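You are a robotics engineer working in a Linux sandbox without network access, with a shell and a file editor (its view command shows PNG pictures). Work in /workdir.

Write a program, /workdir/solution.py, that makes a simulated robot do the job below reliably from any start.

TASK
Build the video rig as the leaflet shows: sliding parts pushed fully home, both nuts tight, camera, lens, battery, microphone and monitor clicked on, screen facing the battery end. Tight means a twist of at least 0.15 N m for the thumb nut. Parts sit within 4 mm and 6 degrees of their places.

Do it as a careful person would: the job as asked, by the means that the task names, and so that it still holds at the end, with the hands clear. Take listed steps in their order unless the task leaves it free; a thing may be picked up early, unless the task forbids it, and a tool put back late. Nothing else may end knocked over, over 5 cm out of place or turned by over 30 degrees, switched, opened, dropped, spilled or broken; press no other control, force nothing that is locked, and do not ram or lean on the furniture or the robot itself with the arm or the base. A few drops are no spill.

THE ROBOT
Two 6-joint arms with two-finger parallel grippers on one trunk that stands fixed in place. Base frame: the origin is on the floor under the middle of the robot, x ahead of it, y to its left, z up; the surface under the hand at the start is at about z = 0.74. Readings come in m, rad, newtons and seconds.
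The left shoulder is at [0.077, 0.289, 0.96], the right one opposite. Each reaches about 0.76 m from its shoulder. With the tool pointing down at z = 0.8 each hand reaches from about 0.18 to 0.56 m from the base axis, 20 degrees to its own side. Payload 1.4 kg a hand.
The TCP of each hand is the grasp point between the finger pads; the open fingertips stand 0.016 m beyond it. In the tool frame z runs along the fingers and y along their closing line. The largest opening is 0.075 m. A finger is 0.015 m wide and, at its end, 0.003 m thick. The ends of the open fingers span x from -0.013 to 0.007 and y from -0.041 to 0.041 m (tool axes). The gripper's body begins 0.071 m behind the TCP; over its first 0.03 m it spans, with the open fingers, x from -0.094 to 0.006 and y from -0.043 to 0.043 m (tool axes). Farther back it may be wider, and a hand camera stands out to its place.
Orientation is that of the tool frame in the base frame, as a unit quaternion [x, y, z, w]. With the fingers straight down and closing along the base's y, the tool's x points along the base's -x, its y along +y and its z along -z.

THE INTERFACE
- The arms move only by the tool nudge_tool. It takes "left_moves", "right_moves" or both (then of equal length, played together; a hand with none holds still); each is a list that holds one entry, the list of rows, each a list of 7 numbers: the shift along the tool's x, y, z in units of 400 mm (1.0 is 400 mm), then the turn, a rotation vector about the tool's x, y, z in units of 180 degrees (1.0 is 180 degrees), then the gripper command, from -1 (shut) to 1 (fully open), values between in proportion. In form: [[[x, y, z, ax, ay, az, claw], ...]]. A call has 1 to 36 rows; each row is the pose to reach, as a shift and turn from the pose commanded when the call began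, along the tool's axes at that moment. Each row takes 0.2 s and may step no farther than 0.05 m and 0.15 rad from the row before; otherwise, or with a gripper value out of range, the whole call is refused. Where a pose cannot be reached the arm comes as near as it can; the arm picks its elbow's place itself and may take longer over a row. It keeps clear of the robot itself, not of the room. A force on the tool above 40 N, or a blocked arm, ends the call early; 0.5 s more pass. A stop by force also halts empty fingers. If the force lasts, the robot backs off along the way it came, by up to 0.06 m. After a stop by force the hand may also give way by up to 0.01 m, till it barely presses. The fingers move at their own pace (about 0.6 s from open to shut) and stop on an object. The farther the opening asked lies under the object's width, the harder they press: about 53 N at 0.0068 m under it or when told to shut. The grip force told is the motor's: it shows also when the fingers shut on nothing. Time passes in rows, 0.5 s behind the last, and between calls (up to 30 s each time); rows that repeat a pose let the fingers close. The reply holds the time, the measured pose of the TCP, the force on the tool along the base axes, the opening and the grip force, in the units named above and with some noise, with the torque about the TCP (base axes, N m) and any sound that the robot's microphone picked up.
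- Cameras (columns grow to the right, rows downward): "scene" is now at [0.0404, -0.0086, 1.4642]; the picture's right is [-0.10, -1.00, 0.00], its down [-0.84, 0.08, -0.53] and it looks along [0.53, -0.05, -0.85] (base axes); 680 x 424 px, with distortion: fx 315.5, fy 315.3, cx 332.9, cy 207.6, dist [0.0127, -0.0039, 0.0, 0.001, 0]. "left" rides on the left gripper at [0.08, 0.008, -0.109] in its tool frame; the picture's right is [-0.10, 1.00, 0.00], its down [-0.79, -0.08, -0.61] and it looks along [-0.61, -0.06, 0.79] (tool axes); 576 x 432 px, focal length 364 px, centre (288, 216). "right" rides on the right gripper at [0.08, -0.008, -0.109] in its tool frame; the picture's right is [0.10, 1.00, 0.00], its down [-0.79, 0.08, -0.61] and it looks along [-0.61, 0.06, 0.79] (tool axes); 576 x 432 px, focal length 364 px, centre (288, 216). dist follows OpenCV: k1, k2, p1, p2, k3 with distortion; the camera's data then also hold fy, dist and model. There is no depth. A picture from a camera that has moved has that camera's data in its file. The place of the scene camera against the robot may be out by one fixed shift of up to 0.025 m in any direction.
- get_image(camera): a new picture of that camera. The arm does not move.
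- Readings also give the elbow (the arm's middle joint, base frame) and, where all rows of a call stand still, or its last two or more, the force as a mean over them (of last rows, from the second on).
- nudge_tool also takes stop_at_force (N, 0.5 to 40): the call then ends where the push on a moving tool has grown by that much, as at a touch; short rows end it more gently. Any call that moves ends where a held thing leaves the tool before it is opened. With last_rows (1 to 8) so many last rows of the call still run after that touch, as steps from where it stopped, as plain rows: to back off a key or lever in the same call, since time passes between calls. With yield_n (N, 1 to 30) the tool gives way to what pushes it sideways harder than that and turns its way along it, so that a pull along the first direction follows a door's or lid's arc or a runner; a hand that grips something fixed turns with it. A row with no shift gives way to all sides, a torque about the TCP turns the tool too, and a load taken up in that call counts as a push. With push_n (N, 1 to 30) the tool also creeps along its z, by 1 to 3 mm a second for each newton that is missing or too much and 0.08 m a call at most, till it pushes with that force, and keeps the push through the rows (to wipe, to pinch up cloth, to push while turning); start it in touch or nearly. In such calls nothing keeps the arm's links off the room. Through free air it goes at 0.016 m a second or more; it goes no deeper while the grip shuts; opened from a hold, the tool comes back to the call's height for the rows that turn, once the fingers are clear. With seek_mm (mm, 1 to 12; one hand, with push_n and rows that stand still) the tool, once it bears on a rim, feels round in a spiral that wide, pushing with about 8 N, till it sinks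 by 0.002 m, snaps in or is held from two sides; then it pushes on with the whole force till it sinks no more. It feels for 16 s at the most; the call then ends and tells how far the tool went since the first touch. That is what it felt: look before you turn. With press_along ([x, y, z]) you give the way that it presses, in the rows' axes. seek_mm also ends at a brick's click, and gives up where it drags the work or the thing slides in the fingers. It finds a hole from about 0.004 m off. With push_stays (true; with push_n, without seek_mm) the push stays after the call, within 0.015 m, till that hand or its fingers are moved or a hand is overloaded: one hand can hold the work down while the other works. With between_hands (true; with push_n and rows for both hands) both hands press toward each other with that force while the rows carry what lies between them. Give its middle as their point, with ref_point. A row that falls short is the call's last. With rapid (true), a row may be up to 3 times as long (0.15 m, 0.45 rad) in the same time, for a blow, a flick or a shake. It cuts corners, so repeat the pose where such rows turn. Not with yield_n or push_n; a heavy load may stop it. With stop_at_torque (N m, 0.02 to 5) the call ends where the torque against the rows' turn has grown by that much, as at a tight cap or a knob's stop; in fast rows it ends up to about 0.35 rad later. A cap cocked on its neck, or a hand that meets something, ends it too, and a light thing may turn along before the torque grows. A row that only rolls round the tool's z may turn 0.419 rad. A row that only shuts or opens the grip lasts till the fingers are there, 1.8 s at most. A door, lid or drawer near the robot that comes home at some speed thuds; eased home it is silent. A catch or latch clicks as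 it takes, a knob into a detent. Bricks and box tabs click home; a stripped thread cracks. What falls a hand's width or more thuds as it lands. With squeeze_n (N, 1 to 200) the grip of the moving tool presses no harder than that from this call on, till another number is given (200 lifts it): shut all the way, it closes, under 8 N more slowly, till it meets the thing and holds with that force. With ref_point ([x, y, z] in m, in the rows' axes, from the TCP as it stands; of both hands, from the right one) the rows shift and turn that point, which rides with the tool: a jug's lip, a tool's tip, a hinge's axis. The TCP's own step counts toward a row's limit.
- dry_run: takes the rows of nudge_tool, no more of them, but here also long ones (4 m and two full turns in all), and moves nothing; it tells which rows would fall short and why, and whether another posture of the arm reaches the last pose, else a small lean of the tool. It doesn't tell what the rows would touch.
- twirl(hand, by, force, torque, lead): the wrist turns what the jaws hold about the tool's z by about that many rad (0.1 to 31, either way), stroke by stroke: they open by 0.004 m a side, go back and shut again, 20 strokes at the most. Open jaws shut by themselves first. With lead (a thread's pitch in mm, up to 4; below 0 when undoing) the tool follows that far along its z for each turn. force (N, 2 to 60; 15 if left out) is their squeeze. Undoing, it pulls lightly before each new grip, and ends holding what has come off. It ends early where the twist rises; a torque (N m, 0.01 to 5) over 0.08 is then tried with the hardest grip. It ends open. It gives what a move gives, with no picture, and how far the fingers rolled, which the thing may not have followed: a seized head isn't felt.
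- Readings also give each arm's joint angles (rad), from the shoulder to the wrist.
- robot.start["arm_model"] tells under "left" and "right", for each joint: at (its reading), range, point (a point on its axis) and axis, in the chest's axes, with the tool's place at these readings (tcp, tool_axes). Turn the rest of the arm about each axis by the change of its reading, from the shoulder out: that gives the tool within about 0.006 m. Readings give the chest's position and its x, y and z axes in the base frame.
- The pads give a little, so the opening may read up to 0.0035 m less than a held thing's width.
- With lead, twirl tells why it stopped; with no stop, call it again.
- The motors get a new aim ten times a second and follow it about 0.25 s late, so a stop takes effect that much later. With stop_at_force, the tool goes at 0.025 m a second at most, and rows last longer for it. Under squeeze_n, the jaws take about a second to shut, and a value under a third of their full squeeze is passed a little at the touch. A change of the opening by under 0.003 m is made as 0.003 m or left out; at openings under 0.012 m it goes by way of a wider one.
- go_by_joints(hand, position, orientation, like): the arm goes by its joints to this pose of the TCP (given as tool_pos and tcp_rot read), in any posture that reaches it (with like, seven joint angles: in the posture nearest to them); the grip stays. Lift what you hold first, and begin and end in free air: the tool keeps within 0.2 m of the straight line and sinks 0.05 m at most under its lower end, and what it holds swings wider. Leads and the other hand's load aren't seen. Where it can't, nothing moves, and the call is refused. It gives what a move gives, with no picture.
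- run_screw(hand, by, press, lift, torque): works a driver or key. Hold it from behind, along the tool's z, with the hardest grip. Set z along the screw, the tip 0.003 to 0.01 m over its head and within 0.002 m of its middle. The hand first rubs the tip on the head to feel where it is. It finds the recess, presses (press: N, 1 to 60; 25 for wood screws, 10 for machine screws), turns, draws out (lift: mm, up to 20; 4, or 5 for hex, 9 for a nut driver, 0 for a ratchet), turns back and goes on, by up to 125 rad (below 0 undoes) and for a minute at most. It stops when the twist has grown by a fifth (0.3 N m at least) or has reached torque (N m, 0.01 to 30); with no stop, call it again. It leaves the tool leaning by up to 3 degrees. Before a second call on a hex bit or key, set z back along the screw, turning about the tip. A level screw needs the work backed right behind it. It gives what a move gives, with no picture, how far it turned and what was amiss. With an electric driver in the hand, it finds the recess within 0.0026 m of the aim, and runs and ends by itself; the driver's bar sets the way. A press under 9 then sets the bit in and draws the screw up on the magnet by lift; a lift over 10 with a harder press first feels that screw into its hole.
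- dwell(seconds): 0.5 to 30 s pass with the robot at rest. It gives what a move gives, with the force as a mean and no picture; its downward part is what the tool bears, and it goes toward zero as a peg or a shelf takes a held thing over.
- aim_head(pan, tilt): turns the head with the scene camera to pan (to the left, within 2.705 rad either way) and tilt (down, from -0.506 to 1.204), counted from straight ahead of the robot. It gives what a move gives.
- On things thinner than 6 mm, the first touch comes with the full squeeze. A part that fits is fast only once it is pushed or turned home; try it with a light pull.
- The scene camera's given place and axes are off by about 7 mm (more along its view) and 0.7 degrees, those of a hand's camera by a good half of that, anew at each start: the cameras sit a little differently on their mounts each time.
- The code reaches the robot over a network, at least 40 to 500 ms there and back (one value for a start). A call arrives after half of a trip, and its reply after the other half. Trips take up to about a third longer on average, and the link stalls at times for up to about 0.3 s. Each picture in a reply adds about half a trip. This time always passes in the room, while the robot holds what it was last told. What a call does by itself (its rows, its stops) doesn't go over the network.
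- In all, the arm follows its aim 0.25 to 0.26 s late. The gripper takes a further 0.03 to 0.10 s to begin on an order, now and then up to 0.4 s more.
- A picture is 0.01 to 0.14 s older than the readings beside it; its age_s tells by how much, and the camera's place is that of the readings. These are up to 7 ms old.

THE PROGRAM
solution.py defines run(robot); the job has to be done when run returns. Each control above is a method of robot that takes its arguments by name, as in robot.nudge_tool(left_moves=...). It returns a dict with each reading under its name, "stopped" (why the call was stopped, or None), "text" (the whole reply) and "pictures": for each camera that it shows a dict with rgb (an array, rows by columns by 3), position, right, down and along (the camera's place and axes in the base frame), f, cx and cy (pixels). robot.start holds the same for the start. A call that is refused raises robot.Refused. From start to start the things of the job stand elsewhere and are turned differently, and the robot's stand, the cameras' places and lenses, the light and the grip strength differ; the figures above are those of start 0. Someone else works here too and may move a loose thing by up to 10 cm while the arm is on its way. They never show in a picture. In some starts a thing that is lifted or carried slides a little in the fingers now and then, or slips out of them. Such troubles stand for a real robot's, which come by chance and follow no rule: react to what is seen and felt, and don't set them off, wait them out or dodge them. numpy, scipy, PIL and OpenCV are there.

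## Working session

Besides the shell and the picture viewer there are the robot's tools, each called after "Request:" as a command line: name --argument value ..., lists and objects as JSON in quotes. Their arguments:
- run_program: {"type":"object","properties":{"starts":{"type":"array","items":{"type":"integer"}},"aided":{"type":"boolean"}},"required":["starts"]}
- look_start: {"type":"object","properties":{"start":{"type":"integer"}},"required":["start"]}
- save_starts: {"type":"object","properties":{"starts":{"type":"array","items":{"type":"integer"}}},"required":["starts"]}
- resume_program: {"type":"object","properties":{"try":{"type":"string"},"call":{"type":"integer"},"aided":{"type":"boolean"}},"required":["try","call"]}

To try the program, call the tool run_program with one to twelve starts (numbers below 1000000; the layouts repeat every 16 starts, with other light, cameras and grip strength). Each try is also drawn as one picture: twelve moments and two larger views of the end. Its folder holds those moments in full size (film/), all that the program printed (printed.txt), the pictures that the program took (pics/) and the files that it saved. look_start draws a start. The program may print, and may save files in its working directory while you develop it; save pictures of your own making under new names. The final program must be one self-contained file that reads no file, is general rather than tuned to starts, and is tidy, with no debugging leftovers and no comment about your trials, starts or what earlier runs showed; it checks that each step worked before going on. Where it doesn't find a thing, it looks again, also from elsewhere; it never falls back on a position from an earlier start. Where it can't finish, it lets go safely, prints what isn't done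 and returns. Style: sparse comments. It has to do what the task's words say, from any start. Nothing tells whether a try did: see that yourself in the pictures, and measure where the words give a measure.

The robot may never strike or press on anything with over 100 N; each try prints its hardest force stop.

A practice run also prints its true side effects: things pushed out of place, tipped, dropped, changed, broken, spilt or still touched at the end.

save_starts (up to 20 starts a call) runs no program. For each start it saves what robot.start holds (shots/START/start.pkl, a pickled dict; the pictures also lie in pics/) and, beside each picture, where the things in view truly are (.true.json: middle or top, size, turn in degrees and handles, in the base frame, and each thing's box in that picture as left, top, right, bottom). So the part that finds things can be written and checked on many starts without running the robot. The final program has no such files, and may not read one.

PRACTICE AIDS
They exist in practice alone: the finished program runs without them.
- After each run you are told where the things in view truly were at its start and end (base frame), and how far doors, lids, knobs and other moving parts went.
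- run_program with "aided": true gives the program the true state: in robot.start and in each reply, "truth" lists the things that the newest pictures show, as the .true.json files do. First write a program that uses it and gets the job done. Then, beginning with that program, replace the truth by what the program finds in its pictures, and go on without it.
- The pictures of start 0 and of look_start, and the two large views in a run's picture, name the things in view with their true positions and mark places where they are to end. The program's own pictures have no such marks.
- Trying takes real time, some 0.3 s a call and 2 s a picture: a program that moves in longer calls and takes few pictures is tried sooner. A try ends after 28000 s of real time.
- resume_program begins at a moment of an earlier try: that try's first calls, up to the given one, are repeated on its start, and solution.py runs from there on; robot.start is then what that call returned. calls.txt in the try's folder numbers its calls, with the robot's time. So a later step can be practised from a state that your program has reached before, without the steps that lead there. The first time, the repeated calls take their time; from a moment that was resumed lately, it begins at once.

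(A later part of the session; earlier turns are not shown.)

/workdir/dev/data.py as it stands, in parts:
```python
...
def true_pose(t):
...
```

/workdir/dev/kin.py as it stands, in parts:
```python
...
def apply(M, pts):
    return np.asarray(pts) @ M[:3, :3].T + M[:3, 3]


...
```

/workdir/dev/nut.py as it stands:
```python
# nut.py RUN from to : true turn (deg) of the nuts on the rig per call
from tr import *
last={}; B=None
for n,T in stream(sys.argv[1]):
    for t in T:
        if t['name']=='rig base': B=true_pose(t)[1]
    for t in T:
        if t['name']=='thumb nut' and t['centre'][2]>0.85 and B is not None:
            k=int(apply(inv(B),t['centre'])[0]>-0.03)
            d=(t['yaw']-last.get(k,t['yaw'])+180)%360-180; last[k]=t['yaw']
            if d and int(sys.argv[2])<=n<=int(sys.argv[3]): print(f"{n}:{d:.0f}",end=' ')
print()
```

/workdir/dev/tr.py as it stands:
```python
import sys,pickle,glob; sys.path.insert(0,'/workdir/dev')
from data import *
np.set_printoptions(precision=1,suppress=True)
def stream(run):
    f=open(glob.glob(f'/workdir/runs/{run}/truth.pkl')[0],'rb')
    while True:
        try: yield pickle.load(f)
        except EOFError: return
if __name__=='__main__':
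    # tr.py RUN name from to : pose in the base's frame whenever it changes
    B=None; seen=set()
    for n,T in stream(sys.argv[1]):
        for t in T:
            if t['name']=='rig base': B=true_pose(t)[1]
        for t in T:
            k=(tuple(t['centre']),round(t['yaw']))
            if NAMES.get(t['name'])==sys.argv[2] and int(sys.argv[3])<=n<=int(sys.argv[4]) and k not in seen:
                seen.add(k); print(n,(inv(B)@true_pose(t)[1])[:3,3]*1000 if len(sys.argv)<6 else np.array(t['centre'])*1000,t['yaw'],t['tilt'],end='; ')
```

```bash
cd /workdir/dev; export OMP_NUM_THREADS=1 OPENBLAS_NUM_THREADS=1; cat fin.py | head -20; for d in ../runs/040_*; do echo "== ${d: -2} $(grep 'DONE end' $d/log.txt)"; grep -h "TROUBLE\|CRASH\|LOST" $d/log.txt | sed 's/TROUBLE the //' | cut -c1-62 | tr '\n' '|'; echo; done
```

```text
# fin.py RUN.. : true offset (mm, base frame) of sliding parts' middles from their places, at each DONE
from tr import *
from grasps import STEPS
import re
for run in sys.argv[1:]:
    marks=[(int(l.split()[0]),l.split()[2]) for l in open(glob.glob(f'/workdir/runs/{run}/log.txt')[0]) if ' DONE ' in l]
    out={}; B=None
    for n,T in stream(run):
        b=[t for t in T if t['name']=='rig base']
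        if not b: continue
        B=true_pose(b[0])[1]
        for t in T:
            for i,s in enumerate(STEPS):
                if NAMES.get(t['name'])==s.name and s.name in('rod','focus','matte'):
                    d=(apply(inv(B),t['centre'])-apply(s.place,MODELS[s.name].centre))*1000
                    if np.abs(d[1:]).max()<8 and abs(d[0])<15: out.setdefault(i,{}).setdefault(sum(m<=n for m,_ in marks),[]).append(d[0])
    print(run,' | '.join(STEPS[i].name+' '+' '.join(f'{np.mean(v[-3:]):.0f}' for k,v in o.items()) for i,o in sorted(out.items())))
== 64 1683 DONE end real 6072 cpu 172 mem 315 sim 3660
80 rod is not where it was|1144 nut is not fast|1404 nut is not fast|1464 mic does not click|1511 mic does not click|
== 67 1349 DONE end real 4409 cpu 139 mem 317 sim 2937
386 camera does not go on|616 left arm stopped in row 7 (left hand): the held thing left|617   LOST battery [358.3 267.9 804.9] 0.0|1145 right arm stopped in row 6 (right hand): the held thing l|1146   LOST mic [ 668.6 -128.6  794.2] 0.0|1334 right arm would meet the robot's body|
== 68 1287 DONE end real 5358 cpu 144 mem 364 sim 3087
1034 mic does not click|1053 right arm stopped in row 8 (right hand): the held thing l|1054   LOST mic [ 250.5 -121.4  802.3] 0.0|1076 mic does not get down|1150 right arm stopped in row 8 (right hand): the held thing l|1151   LOST monitor [ 577.1 -197.6  795.1] 0.0|
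== 69 1146 DONE end real 3813 cpu 166 mem 349 sim 2496
325 camera is not where it was|488 battery lies the other way round|492 battery is not where it was|502 battery lies the other way round|506 battery is not where it was|
== 70 1432 DONE end real 5523 cpu 174 mem 317 sim 3557
402 hand does not get to the camera|407 camera is not where it was|470 right arm stopped in row 11 (right hand): the held thing l|471   LOST camera [ 420.  -112.9  864.2] 0.0|567 left arm stopped in row 15 (left hand): the held thing lef|568   LOST lens [301.  293.8 852.9] 0.0|749 right arm stopped in row 5 (right hand): the held thing le|750   LOST plate [ 340.8 -384.9  785.5] 0.0|1172 nut is not fast|
== 71 
42 right arm cannot reach|191 left arm stopped in row 10 (left hand): the force on the t|476 battery lies the other way round|480 battery lies the other way round|484 battery is not where it was|572 hand does not get to the battery|578 battery is not where it was|602 battery does not get down|655 filter is not where it was|747 filter is not where it was|831 filter is nowhere to be seen|
== 72 1175 DONE end real 4158 cpu 144 mem 349 sim 2761
599 focus is not home|970 mic does not click|
== 73 1245 DONE end real 4041 cpu 153 mem 365 sim 2738
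376 grip on the matte failed|388 grip on the matte failed|392 matte is not where it was|409 grip on the matte failed|420 grip on the matte failed|480 battery lies the other way round|490 grip on the battery failed|502 grip on the battery failed|514 grip on the battery failed|524 grip on the battery failed|547 battery lies the other way round|1191 focus is not home|1211 focus is not home|1232 focus is not home|
== 75 
917 nut is not where it was|1002 TROUBLE there is no way to take the nut|1087 nut is nowhere to be seen|
== 76 1178 DONE end real 4528 cpu 139 mem 328 sim 2932
469 battery is not where it was|479 nut is not where it was|
== 77 1320 DONE end real 5469 cpu 144 mem 327 sim 3368
296 camera lies the other way round|300 camera lies the other way round|1043 mic does not click|1127 mic does not click|
== 78 1135 DONE end real 4065 cpu 180 mem 319 sim 2697
65 left arm stopped in row 8 (left hand): the held thing left |66   LOST battery [285.5 -72.1 795.4] 0.0|84 left arm stopped in row 7 (left hand): the held thing left |85   LOST battery [281.3 -71.  795.5] 0.0|310 camera is not where it was|322 nut is not where it was|418 TROUBLE there is no way to take the lens|433 left arm would meet the robot's body|991 right arm stopped in row 8 (right hand): the arm was block|1001 right arm stopped in row 7 (right hand): the held thing l|1002   LOST monitor [ 281.2 -266.4  795.2] 0.0|
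```

```bash
cd /workdir/dev; export OMP_NUM_THREADS=1; for s in 68 69 70 76; do grep -h -A1 "STRIP" ../runs/040_start$s/log.txt | grep "STRIP\|TEXT" | awk '{printf "%s:%s/%s/%s ", $1,$3,$4,$(NF-1)}'; echo; a=$(grep -h STRIP ../runs/040_start$s/log.txt | head -1 | cut -d' ' -f1); [ -n "$a" ] && python nut.py ../runs/040_start$s $((a-25)) $((a+8)); done; grep -h "TEXT" ../runs/040_*/log.txt | cut -d' ' -f3- | sed 's/[0-9.]\+/N/g' | cut -c1-70 | sort | uniq -c | sort -rn | head -12
```

```text
968:0.9/0.52/0.39] 969:1.1/0.63/0.44] 970:1.3/0.65/0.58] 971:1.6/0.71/0.55] 972:2.0/0.66/0.48] 973:2.5/0.34/0.32] 974:3.0/0.25/0.25] 
946:3 947:-138 951:1 952:2 953:-63 958:-1 966:-2 967:-1 968:-2 969:-3 970:-4 971:-5 972:-2 
970:0.9/0.23/0.09] 971:1.1/0.21/0.14] 972:1.3/0.18/0.11] 973:1.6/0.14/0.1] 974:2.0/0.1/0.09] 975:2.5/0.1/0.12] 976:3.0/0.04/0.12] 
946:-134 950:-135 951:-1 953:1 954:-1 955:-2 956:-133 957:-2 960:-1 961:-2 962:-2 968:-3 969:-3 970:-5 971:-6 972:-8 973:-10 974:-12 975:-17 976:-19 
1230:0.9/0.23/0.08] 1231:1.1/0.04/0.02] 1232:1.3/0.44/0.37] 1233:1.6/0.5/0.4] 1234:2.0/0.6/0.48] 1235:2.5/0.7/0.61] 1236:3.0/0.42/0.37] 
1232:-1 1233:-6 1234:-8 1235:-8 1236:-1 
967:0.9/0.18/0.09] 968:1.1/0.18/0.19] 969:1.3/0.46/0.32] 970:1.6/0.53/0.36] 971:2.0/0.63/0.56] 972:2.5/0.8/0.72] 973:3.0/0.62/0.53] 
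942:-1 969:-3 970:-6 971:-8 972:-9 973:-2 
    314 hardest press of base, trunk or arm so far: N N N
     57 heard: snap N
     19 the right forearm leant on something, up to N N N
      3  row N (row N: the arm would meet the robot's body; short by N m and N
      2 heard: thud N
      1 heard: pop N
```

```bash
cd /workdir/dev; export OMP_NUM_THREADS=1; grep -h "tighten\|stroke" ../runs/040_start69/log.txt | awk '$1>940 && $1<970' | cut -c1-120; grep -B2 -A2 "heard: pop" ../runs/040_*/log.txt | cut -c8-170; cat > nutsum.py <<'EOF'
# per stroke: est depth / true turn / twist
from tr import *
import re
for run in sys.argv[1:]:
    last={}; B=None; turn={}
    for n,T in stream(run):
        for t in T:
            if t['name']=='rig base': B=true_pose(t)[1]
        for t in T:
            if t['name']=='thumb nut' and t['centre'][2]>0.85 and B is not None:
                k=int(apply(inv(B),t['centre'])[0]>-0.03)
                d=(t['yaw']-last.get(k,t['yaw'])+180)%360-180; last[k]=t['yaw']
                turn[n]=turn.get(n,0)+d
    out=[]
    for l in open(run+'/log.txt'):
        p=l.split()
        if p[1:3]==['DONE','nut']: print(run[-2:],len(out),' '.join(out[:2]),'..',' '.join([o for o in out if 1][-7:]),'| first seated',next((o for o in out if abs(int(o.split('/')[1]))<0.6*abs(int(out[0].split('/')[1]))),None)); out=[]
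        if len(p)>1 and p[1]=='stroke': out.append(f"{p[3]}/{turn.get(int(p[0]),0):.0f}/{p[5][1:]}"+'S'*(p[6]=='True'))
EOF
python nutsum.py ../runs/040_start*
```

```text
942   stroke 19 7.6 19.4 0.14 False [ -2.5  -0.2   2.1   6.5 -11.5 -16. ] [0.11, -0.1, 0.08]
946   stroke 19 8.0 19.4 0.16 False [ -2.7  -0.6   1.1   5.  -18.1 -18.3] [0.2, -0.04, 0.04]
950   stroke 19 8.4 19.6 0.16 False [ -3.3  -0.5   0.1   2.6 -19.3 -16.8] [0.13, 0.0, 0.07]
954   tighten 0.25 0.17 [ 0.5  0.3 -0.1  1.  -2.2 10.2] [-0.12, 0.12, 0.07] 19.6
955   tighten 0.7 0.19 [ 0.6  1.4  0.3  2.6  0.7 52.3] [-0.43, 0.27, 0.16] 19.6
956   stroke 19 8.7 19.4 0.13 False [ -2.5  -0.3   0.7   5.4 -15.9 -15.3] [0.16, 0.01, 0.04]
960   tighten 0.25 0.11 [-0.5  0.2 -0.1 -0.   0.3 12.7] [-0.19, 0.16, 0.09] 20.0
961   tighten 0.7 0.21 [ 1.   0.6 -0.2  7.6 -0.5 51.8] [-0.3, 0.17, 0.09] 20.0
962   tighten 0.7 0.23 [ 0.2 -0.1  0.1  8.8  1.1 47. ] [-0.38, 0.43, 0.1] 19.8
967   tighten 0.25 0.18 [ 0.2  0.   0.   0.9 -0.1  7.6] [-0.11, 0.4, 0.07] 20.2
968   tighten 0.7 0.28 [ 0.3 -0.1 -0.1  6.6 -3.7 45.2] [-0.04, 0.45, 0.09] 20.2
969   tighten 0.7 0.25 [ 0.3  0.3  0.2  3.5 -5.8 49.3] [-0.21, 0.3, 0.04] 20.2
/040_start77/log.txt-1203 TEXT heard: snap 4
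/040_start77/log.txt-1203   push 8.8 16 [  0.5   1.  -11. ] [ 0.9  3.6 -6.1] [ 0.1  1.6 13. ]
/040_start77/log.txt:1204 TEXT heard: pop 6
/040_start77/log.txt-1204   push 8.8 0 [ 0.3  1.4 -9.5] [-3.2  4.1 -5.4] [-3.6 -0.8 -1.4]
/040_start77/log.txt-1206 TEXT heard: snap 1
64 40 2.9/-105/.16 3.1/-102/.13 .. 11.3/0/.09 11.6/-1/.09 11.9/0/.09 12.1/0/.09 12.4/0/.07 12.6/0/.1 12.9/0/.12 | first seated 8.8/-4/.12
64 38 3.6/-120/.09 3.9/-110/.13 .. 12.2/0/.19 12.5/0/.19 12.8/0/.2 13.1/-1/.18 13.3/0/.24 13.6/0/.2 13.9/0/.18 | first seated 8.9/-33/.23
67 21 3.4/-142/.12 3.8/-143/.12 .. 8.6/-134/.14 8.9/-28/.0S 9.3/-1/0.0S 9.7/0/0.0S 10.0/0/.0S 10.4/0/0.0S 10.8/-1/.25 | first seated 8.9/-28/.0S
67 16 3.7/-140/.09 4.0/-143/.07 .. 7.0/-135/.1 7.3/-135/.14 7.7/-136/.17 8.1/-136/.1 8.4/-133/.12 8.8/-134/.12 9.2/-33/0.0S | first seated 9.2/-33/0.0S
68 21 3.3/-130/.15 3.7/-136/.17 .. 8.5/-136/.13 8.8/-81/.31S 9.2/0/.0S 9.6/0/.0S 9.9/0/0.0S 10.3/0/0.0S 10.7/0/.0S | first seated 9.2/0/.0S
68 16 3.7/-148/.16 4.0/-138/.13 .. 7.0/-136/.14 7.3/-135/.14 7.7/-135/.11 8.1/-136/.12 8.5/-135/.11 8.8/-138/.16 9.2/-63/.17 | first seated 9.2/-63/.17
69 13 4.5/-145/.11 4.9/-145/.11 .. 6.7/-135/.14 7.1/-134/.13 7.4/-135/.2 7.8/-136/.12 8.2/-133/.16 8.5/-141/.17 8.9/-137/.16 | first seated None
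69 12 4.7/-143/.11 5.1/-144/.16 .. 6.5/-136/.11 6.9/-133/.09 7.3/-133/.11 7.6/-135/.14 8.0/-134/.16 8.4/-135/.16 8.7/-133/.13 | first seated None
70 16 3.2/-142/.11 3.6/-143/.09 .. 6.5/-133/.14 6.9/-135/.12 7.2/-135/.1 7.6/-135/.15 8.0/-135/.15 8.3/-134/.08 8.7/-23/0.0S | first seated 8.7/-23/0.0S
70 32 4.0/-145/.11 4.4/-144/.11 .. 13.2/0/.1 13.6/0/.11 13.9/0/.1 14.3/0/.11 14.7/-1/.07 9.1/0/.0S 9.4/0/.0S | first seated 9.5/-38/.24
72 16 2.9/-142/.11 3.3/-144/.09 .. 6.2/-136/.1 6.6/-135/.15 6.9/-135/.13 7.3/-135/.1 7.7/-135/.13 8.0/-135/.15 8.4/-42/0.0S | first seated 8.4/-42/0.0S
72 13 4.1/-144/.18 4.5/-144/.13 .. 6.3/-135/.09 6.7/-134/.14 7.1/-135/.14 7.4/-137/.13 7.8/-133/.14 8.2/-136/.11 8.5/-138/.13 | first seated None
73 17 3.4/-141/.1 3.7/-143/.11 .. 7.0/-135/.06 7.4/-135/.08 7.8/-135/.09 8.1/-135/.06 8.5/-133/.04 8.9/-19/.27 9.2/0/.23 | first seated 8.9/-19/.27
73 16 3.9/-143/.08 4.3/-145/.1 .. 7.2/-134/.1 7.6/-135/.08 7.9/-135/.1 8.3/-136/.15 8.7/-134/.13 9.0/-131/.13 9.4/-45/.1 | first seated 9.4/-45/.1
75 17 3.9/-143/.09 4.3/-144/.11 .. 7.6/-135/.11 8.0/-135/.13 8.3/-135/.15 8.7/-138/.15 9.1/-131/.13 9.4/-38/.2 9.8/0/.0S | first seated 9.4/-38/.2
76 16 4.6/-148/.05 5.0/-139/.09 .. 8.0/-135/.03 8.3/-136/.05 8.7/-135/.07 9.1/-134/.03 9.4/-132/.06 9.8/-132/.08 10.2/-50/.11 | first seated 10.2/-50/.11
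76 17 3.9/-143/.04 4.2/-144/.07 .. 7.5/-135/.1 7.9/-136/.08 8.3/-136/.13 8.6/-134/.11 9.0/-133/.1 9.4/-36/.26 9.7/0/.25 | first seated 9.4/-36/.26
77 17 2.8/-141/.16 3.2/-144/.13 .. 6.5/-135/.15 6.9/-133/.14 7.3/-133/.15 7.6/-133/.15 8.0/-135/.17 8.4/-38/.0S 8.7/0/.0S | first seated 8.4/-38/.0S
77 16 4.1/-143/.18 4.4/-136/.11 .. 7.4/-136/.13 7.8/-136/.18 8.1/-135/.13 8.5/-136/.18 8.9/-131/.15 9.2/-138/.14 9.6/-49/0.0S | first seated 9.6/-49/0.0S
78 11 4.6/-144/.12 5.0/-135/.15 .. 6.1/-137/.14 6.4/-135/.11 6.8/-135/.13 7.2/-135/.11 7.5/-135/.13 7.9/-135/.13 8.3/-136/.11 | first seated None
78 12 4.4/-150/.11 4.8/-137/.11 .. 6.2/-135/.13 6.6/-135/.14 7.0/-135/.13 7.3/-135/.13 7.7/-136/.1 8.1/-135/.11 8.5/-135/.11 | first seated None
```

```bash
cd /workdir; ls; ls dev; wc -l dev/*.py; ls runs | tail -15; cat solution.py
```

```text
bak
dev
pics
runs
shots
solution.py
start0
tmp
__pycache__
arm.py
build.py
colstat.py
crops.py
data.py
detect.py
dettest.py
ed.py
explore.py
fin.py
geom.py
grasps.py
ground.py
hand.py
handview.py
harness.py
job.py
kin.py
kinfit.py
kinfit0.py
make.py
models.py
mont.py
motion.py
nut.py
nutsum.py
p.sh
pic.py
pickviews.py
plan.py
plantest.py
sdata.py
shapes.py
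sitetest.py
skills.py
space.py
st.sh
stub.py
survtest.py
t1.py
t2.py
topv.py
topview.py
tr.py
truths16.pkl
vision.py
why.py
world.py
   243 dev/arm.py
   209 dev/build.py
    27 dev/colstat.py
    27 dev/crops.py
    49 dev/data.py
   144 dev/detect.py
    24 dev/dettest.py
     4 dev/ed.py
    69 dev/explore.py
    17 dev/fin.py
    57 dev/geom.py
   167 dev/grasps.py
   140 dev/ground.py
    80 dev/hand.py
    16 dev/handview.py
    67 dev/harness.py
   306 dev/job.py
   155 dev/kin.py
    37 dev/kinfit.py
    12 dev/kinfit0.py
    43 dev/make.py
    48 dev/models.py
    16 dev/mont.py
   170 dev/motion.py
    12 dev/nut.py
    18 dev/nutsum.py
     8 dev/pic.py
    30 dev/pickviews.py
   207 dev/plan.py
    24 dev/plantest.py
    35 dev/sdata.py
    49 dev/shapes.py
    32 dev/sitetest.py
   180 dev/skills.py
    68 dev/space.py
    55 dev/stub.py
    27 dev/survtest.py
     9 dev/t1.py
    25 dev/t2.py
    15 dev/topv.py
    21 dev/topview.py
    18 dev/tr.py
   378 dev/vision.py
    12 dev/why.py
   281 dev/world.py
  3631 total
039_start61
039_start62
039_start63
040_start64
040_start67
040_start68
040_start69
040_start70
040_start71
040_start72
040_start73
040_start75
040_start76
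040_start77
040_start78
import sys,os; sys.path.insert(0,'/workdir/dev')
from harness import *
import harness; harness.CAP=9000
from job import *
S=int(os.getcwd().split('start')[-1])
old=Builder.tighten
def tighten(self,arm):
    ok=old(self,arm)
    self.count=getattr(self,'count',0)+1 if ok and getattr(self,'cs',None) is self.step else int(ok); self.cs=self.step
    if self.count==2 and self.step is STEPS[10] and S in (68,69,70,76):
        for t in (0.9,1.1,1.3,1.6,2.0,2.5,3.0):
            arm.lean(arm.tool,np.r_[0,0,0,-t*Z],0*Z,3)
            dbg('  STRIP',t,round(arm.twist,2),twist_between(arm.goal,arm.tool)*1000,arm.reply[arm.side+'_moment'],round(arm.width*1000,1))
    return ok
Builder.tighten=tighten
def run(robot): go(Builder,robot)
## ctx 6: rod looked thin (mirrors table) -> swell nuisance in Fit. Entry: go by POSITION to contact first (force feed-forward drifts sideways in free air), then 2 N + 8 mm stir: captures 4-5 mm. seek_mm drifts 15 mm: don't use. Flex ~0.5 mm/N horizontally.
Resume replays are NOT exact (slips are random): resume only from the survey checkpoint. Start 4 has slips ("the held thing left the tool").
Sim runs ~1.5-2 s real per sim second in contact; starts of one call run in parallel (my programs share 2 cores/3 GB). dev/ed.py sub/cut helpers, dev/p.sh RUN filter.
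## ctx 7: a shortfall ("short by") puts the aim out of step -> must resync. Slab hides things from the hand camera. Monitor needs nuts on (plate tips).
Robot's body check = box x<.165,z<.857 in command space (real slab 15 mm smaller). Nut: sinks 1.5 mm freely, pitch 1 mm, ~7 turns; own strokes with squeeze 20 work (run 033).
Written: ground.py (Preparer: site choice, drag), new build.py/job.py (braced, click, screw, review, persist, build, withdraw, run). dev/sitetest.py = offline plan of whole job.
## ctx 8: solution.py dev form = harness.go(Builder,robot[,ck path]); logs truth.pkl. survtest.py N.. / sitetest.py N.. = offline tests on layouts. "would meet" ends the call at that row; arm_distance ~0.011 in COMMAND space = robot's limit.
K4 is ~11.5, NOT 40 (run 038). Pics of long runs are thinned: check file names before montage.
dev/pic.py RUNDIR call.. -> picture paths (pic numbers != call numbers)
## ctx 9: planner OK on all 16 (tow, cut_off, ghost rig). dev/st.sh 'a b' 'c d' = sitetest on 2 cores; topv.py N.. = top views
## ctx 10: fixes 1-9 of run 039 written (prods, review(anyway), regrip/tighten, eased, visited, trusted). Sim = 2.5 real s per sim s; my CPU only ~150 s.
```

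```bash
cd /workdir/dev; cat job.py
```

```text
from build import *

PITCH, ROLL = 0.001, 0.14


def longest_stroke(arm, M, G):
    """The longest run of tool poses, a row apart, that turn a nut at M clockwise."""
    poses = np.array([M @ pose(rz(-ROLL * k)) @ G for k in range(65)])
    room = np.minimum(arm.solve(poses)[1], 0.3)
    for count in range(19, 5, -1):
        runs = np.lib.stride_tricks.sliding_window_view(room, count).min(1)
        if runs.max() > max(0.006 * count, 0.05):
            return poses[runs.argmax():][:count]
    return poses[:0]


class Builder(Fitter):
    """Takes the leaflet's steps."""

    def __init__(self, robot):
        super().__init__(robot)
        self.caught, self.unsure = False, set()

    def release(self, arm, thing, step, B, opening):
        depth = min(self.depth(thing, step, B), step.depth)
        with contextlib.suppress(Trouble):
            self.push(arm, thing, step, B, depth - 0.008 * (not opening), 0)
        thing.ride(self.base, step.at(depth))
        self.let_go(arm, opening)
        arm.slide(self.away(arm, arm.tool, -arm.tool[:3, 2]), 0.01)

    @contextlib.contextmanager
    def braced(self, arm):
        """Holds the base down with the other hand's fingertips."""
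        other, brace = self.other(arm), self.brace_for(arm, arm.q, self.base.M)
        if not brace:
            yield
            return
        arm.busy, other.opening = True, 0
        try:
            self.travel(other, self.base.M @ brace.G @ shift(z=-0.05), True)
            rig = self.see_rig(other.view(), self.rig())
            B = rig.place if rig else self.base.M
            other.slide(B @ brace.G @ shift(z=-0.045))
            other.settle(shift(z=0.005) @ B @ brace.G, 0.002)
            other.lean(B @ brace.G, -4 * Z, 0.016 * Z)
            other.lean(other.tool, -23 * Z, 0.016 * Z, 6)
            dbg('  brace', twist_between(B @ brace.G, other.tool) * 1000, other.force @ B[:3, :3])
            yield
        finally:
            with contextlib.suppress(Trouble):
                arm.lean(arm.goal, 0 * Z, 0 * Z)
                if not other.parked:
                    other.lean(other.goal, 0 * Z, 0 * Z)
                    other.slide(self.away(other, other.tool, -other.tool[:3, 2]), 0.01)
                    self.park(other)
            arm.busy = False

    def click(self, arm, thing, step, B):
        """Pushes ever harder until the part clicks."""
        with self.braced(arm) if step.way is X and not arm.clicked else contextlib.nullcontext():
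            for force in range(7, step.force + 1, 3):
                self.push(arm, thing, step, B, step.depth, force, rows=2, wiggle=0.3)
                if arm.clicked:
                    break
        if arm.held and not arm.clicked:
            raise Trouble(f'the {step.name} does not click')
        thing.fast = True

    def screw(self, arm, thing, step, B, grasp):
        """Runs the nut down in strokes with a light grip, until it withstands a firm twist."""
        depth = self.depth(thing, step, self.base.M)
        stroke = longest_stroke(arm, B @ thing.offset, grasp.G)
        if not len(stroke):
            raise Trouble('the nut is out of reach')

        def regrip(k, squeeze):
            here = np.argmin([gap(T, arm.goal)[1] for T in stroke])
            arm.grip(grasp.opening)
            arm.follow(stroke[np.linspace(here, k, abs(here - k) + 1).round().astype(int)], True)
            arm.correct(0.002)
            arm.grip(0, squeeze_n=squeeze)
            if abs(arm.width - grasp.width) > 0.005:
                raise Trouble('the grip on the nut failed')

        arm.settle(min(stroke, key=lambda T: gap(T, arm.goal)[1]))
        try:
            stiff = False
            for _ in range(int(80 / ROLL / len(stroke))):
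                stiff = stiff or depth > step.depth - 0.0003
                regrip(0, 200 if stiff else 15)
                if stiff and self.tighten(arm):
                    regrip(4, 200)
                    thing.fast = self.tighten(arm)
                    if thing.fast:
                        break
                    regrip(0, 15)
                stiff = True
                # The fingers ride over a nut that has come to its seat, which may stop the call.
                with contextlib.suppress(Trouble):
                    arm.follow([*stroke[1:], stroke[-1]], squeeze_n=15)
                    stiff = arm.twist > 0.27
                dbg('  stroke', len(stroke), round(depth * 1000, 1), round(arm.width * 1000, 1), round(arm.twist, 2), stiff, twist_between(arm.goal, arm.tool) * 1000, arm.reply[arm.side + '_moment'])
                sink = PITCH * (len(stroke) - 2.5) * ROLL / (2 * PI)
                stroke, depth = shift(z=-sink * (depth < step.depth)) @ stroke, depth + sink
        finally:
            thing.ride(self.base, step.at(min(depth, step.depth)))
            self.let_go(arm, grasp.opening)
        arm.slide(self.away(arm, arm.tool, Z), 0.01)

    def tighten(self, arm):
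        """Twists the nut lightly and then firmly, and tells whether the wrist has to bear more for it."""
        twists = []
        for torque in (0.25, 0.7, 0.7):
            arm.lean(arm.tool, np.r_[0, 0, 0, -torque * Z], 0 * Z, 2)
            twists.append(arm.twist)
            dbg('  tighten', torque, round(arm.twist, 2), twist_between(arm.goal, arm.tool) * 1000, arm.reply[arm.side + '_moment'], round(arm.width * 1000, 1))
            if twists[1:] and np.mean(twists[1:]) < twists[0] + 0.07:
                return False
        return True

    def onward(self, thing, step):
        """The arm, grasp and tool pose with which to get at a part that is on the rig."""
        options = []
        for arm, g in itertools.product(self.arms, ONWARD.get(step.name) or GRASPS[step.name]):
            if g.turn is None:
                continue
            G, cost = g.turn @ g.G, g.cost + sum(1 + (g is h) for a, h in thing.failed if a is arm and gap(g.G, h.G)[1] < 0.8)
            if step.name == 'nut':
                stroke = longest_stroke(arm, thing.M, G)
                G, cost = (inv(thing.M) @ stroke[0], cost + 40 / len(stroke)) if len(stroke) else (G, np.inf)
            first = shift(*-0.008 * step.way * (not g.width)) @ G
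            T = np.array([arm.eased(thing.M @ first @ shift(z=-0.035)), thing.M @ first, self.base.M @ step.place @ G])
            qs, room = arm.solve(T)
            if room.min() > 0:
                free = min(self.clearance(arm, q, self.bodies(thing), g.width + 0.006) for q in qs)
                cost += strain(arm, T[1:]).max() + 0.1 * np.abs(qs[0] - arm.q).sum() + 100 * max(0.005 - free, 0)
                options += [(cost, arm, g, first)] * bool(free > 0.0005 and np.isfinite(cost))
        if not options:
            raise Trouble(f'the {step.name} is out of reach')
        return min(options, key=lambda option: option[0])[1:]

    def push_on(self, thing, step):
        """Brings a part that is on the rig the rest of its way."""
        arm, g, G = self.onward(thing, step)
        dbg('push on', step.name, arm.side, g.width, G[:3, 2], G[:3, 0])
        thing.failed.append((arm, g))
        arm.opening = g.opening
        self.travel(arm, self.away(arm, thing.M @ G, -(thing.M @ G)[:3, 2]), True)
        B = self.see_fitted(arm, thing, step)
        if B is None:
            self.shortfall(thing, step)
            raise Trouble(f'the {step.name} does not show')
        if step.name == 'nut':
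            self.screw(arm, thing, step, B, g)
            return arm
        arm.settle(B @ thing.offset @ G)
        arm.grip(0)
        arm.clicked = False
        thing.ride(arm, inv(arm.tool) @ B @ thing.offset if g.width else inv(g.G))
        try:
            self.drive(arm, thing, step, B, step.depth)
            self.click(arm, thing, step, B) if step.clicks else self.push(arm, thing, step, B, step.depth, step.force)
        finally:
            self.release(arm, thing, step, B, g.opening)
        return arm

    def fit(self, arm):
        """Puts the held part on the rig, as far as this grasp allows."""
        thing, step, arm.clicked = arm.held, self.step, False
        B, safe = self.bring(arm, step), min(0.5 * step.held, 0.03) - 0.002
        try:
            B = self.enter(arm, step, B)
            if step.name != 'nut' and self.drive(arm, thing, step, B, step.held) < safe:
                raise Trouble(f'the {step.name} jams')
            if step.clicks:
                self.click(arm, thing, step, B)
            elif step.held == step.depth:
                self.push(arm, thing, step, B, step.depth, step.force)
        except Trouble:
            depth = max(self.depth(thing, step, B), 0)
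            if not arm.clicked and self.push(arm, thing, step, B, -0.012, -2, rows=int(depth / 0.003) + 6) < safe:
                raise
            # What withstands that pull in its place is fast, though no click was heard.
            thing.fast = arm.clicked or step.clicks and depth > step.depth - 0.002
        self.release(arm, thing, step, B, arm.grasp.opening)

    def shortfall(self, thing, step, arm=None):
        """How far a part on the rig is from home, seen by this hand or else from a better place."""
        for attempt in range(3):
            if self.see_fitted(arm if arm and not attempt else self.overlook(thing, step), thing, step) is not None:
                return step.depth - self.depth(thing, step, self.base.M)
        if not self.see_rig(self.overlook(thing, step).view(), self.rig(step)):
            raise Missing(self.base)
        self.done.pop(step, None)
        self.lay(thing, thing.M)
        thing.fast = False
        raise Missing(thing)

    def advance(self):
        """Does what comes next for the present step, and tells whether the step is done then."""
        step, things = self.step, self.all(self.step.name)
        thing = next((t for t in things if t.carrier is self.base and t not in self.done.values()), None)
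        if thing:
            arm = self.push_on(thing, step)
        else:
            keep_out = outline(lanes(self.site, STEPS[STEPS.index(step):]))
            leg = min((self.plan(t, step, keep_out) for t in things if t.lying), key=lambda leg: leg.cost)
            arm, thing = leg.arm, leg.thing
            if not arm:
                thing.astray = True
                raise Trouble(f'there is no way to take the {thing.name}')
            self.carry_out(leg, self.fit)
            if leg.place is not None or step.held < step.depth:
                return False
        if self.shortfall(thing, step, arm) > 0.0025 and self.shortfall(thing, step) > 0.003:
            raise Trouble(f'the {step.name} is not home')
        if (step.clicks or step.name == 'nut') and not thing.fast:
            raise Trouble(f'the {step.name} is not fast')
        thing.ride(self.base, step.place)
        self.done[step] = thing
        return True

    def review(self, anyway=()):
        """Pushes the sliding parts home again that have crept out, and the named ones anyway."""
        for step, thing in [(s, self.done[s]) for s in STEPS if s in self.done and s.way is X and not s.clicks]:
            def check():
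                return step.name not in anyway and self.shortfall(thing, step) < 0.0015 or self.advance()

            self.step = step
            del self.done[step]
            self.unsure.add(step)
            with contextlib.suppress(Trouble, self.robot.Refused):
                self.persist(check, 2)
                self.unsure.remove(step)
            thing.ride(self.base, step.place)
            self.done[step] = thing

    def persist(self, action, patience=12):
        """Repeats an action until it tells that it is done, and gets out of so many troubles on the way."""
        for thing in self.things:
            thing.trusted = False
        for _ in range(50):
            try:
                for arm in self.arms:
                    if self.caught and not arm.parked:
                        self.set_free(arm)
                self.caught = False
                for thing in self.things:
                    if thing.astray:
                        self.search(thing)
                if action():
                    return
            except (Trouble, self.robot.Refused) as trouble:
                dbg('TROUBLE', trouble)
                patience, self.caught = patience - 1, True
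                if patience < 0 or isinstance(trouble, Hopeless):
                    raise
        raise Trouble('it takes too many tries')

    def withdraw(self):
        """Lets go of whatever is held, low over the table, and takes the hands clear."""
        for arm in self.arms:
            for action in (self.set_free, self.lower, self.park):
                with contextlib.suppress(Trouble, self.robot.Refused):
                    if not arm.parked:
                        action(arm)

    def lower(self, arm):
        if arm.held:
            low = np.vstack([skin_balls(arm.held.model, arm.held.M), arm.balls(arm.q)])
            with contextlib.suppress(Trouble):
                arm.slide(shift(z=-min(table_distance(low), body_distance(low, self.bodies(arm.held), 0.3))) @ arm.tool)
            self.lay(arm.held, arm.held.M)
            self.let_go(arm, arm.grasp.opening)
            arm.slide(self.away(arm, arm.tool, Z))

    def build(self):
        self.survey()
        dbg(self.mark('survey'))
        self.carry_on()

    def carry_on(self):
        if not self.done:
            self.rate_sites()
            self.persist(self.make_room)
        dbg(self.mark('room'))
        for step in [s for s in STEPS if s not in self.done]:
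            self.step = step
            self.persist(self.advance)
            dbg(self.mark(step.name))
            if step.name in ('focus', 'filter'):
                self.review()
        self.review(('rod', 'matte'))
        dbg(self.mark('end'))


def run(robot):
    builder = Builder(robot)
    try:
        builder.build()
    except Exception as trouble:
        print(f'Stopped: {trouble}.')
    builder.withdraw()
    undone = [step.name for step in STEPS if step not in builder.done or step in builder.unsure]
    print('Not done: ' + ', '.join(undone) if undone else 'The rig is built.')
```

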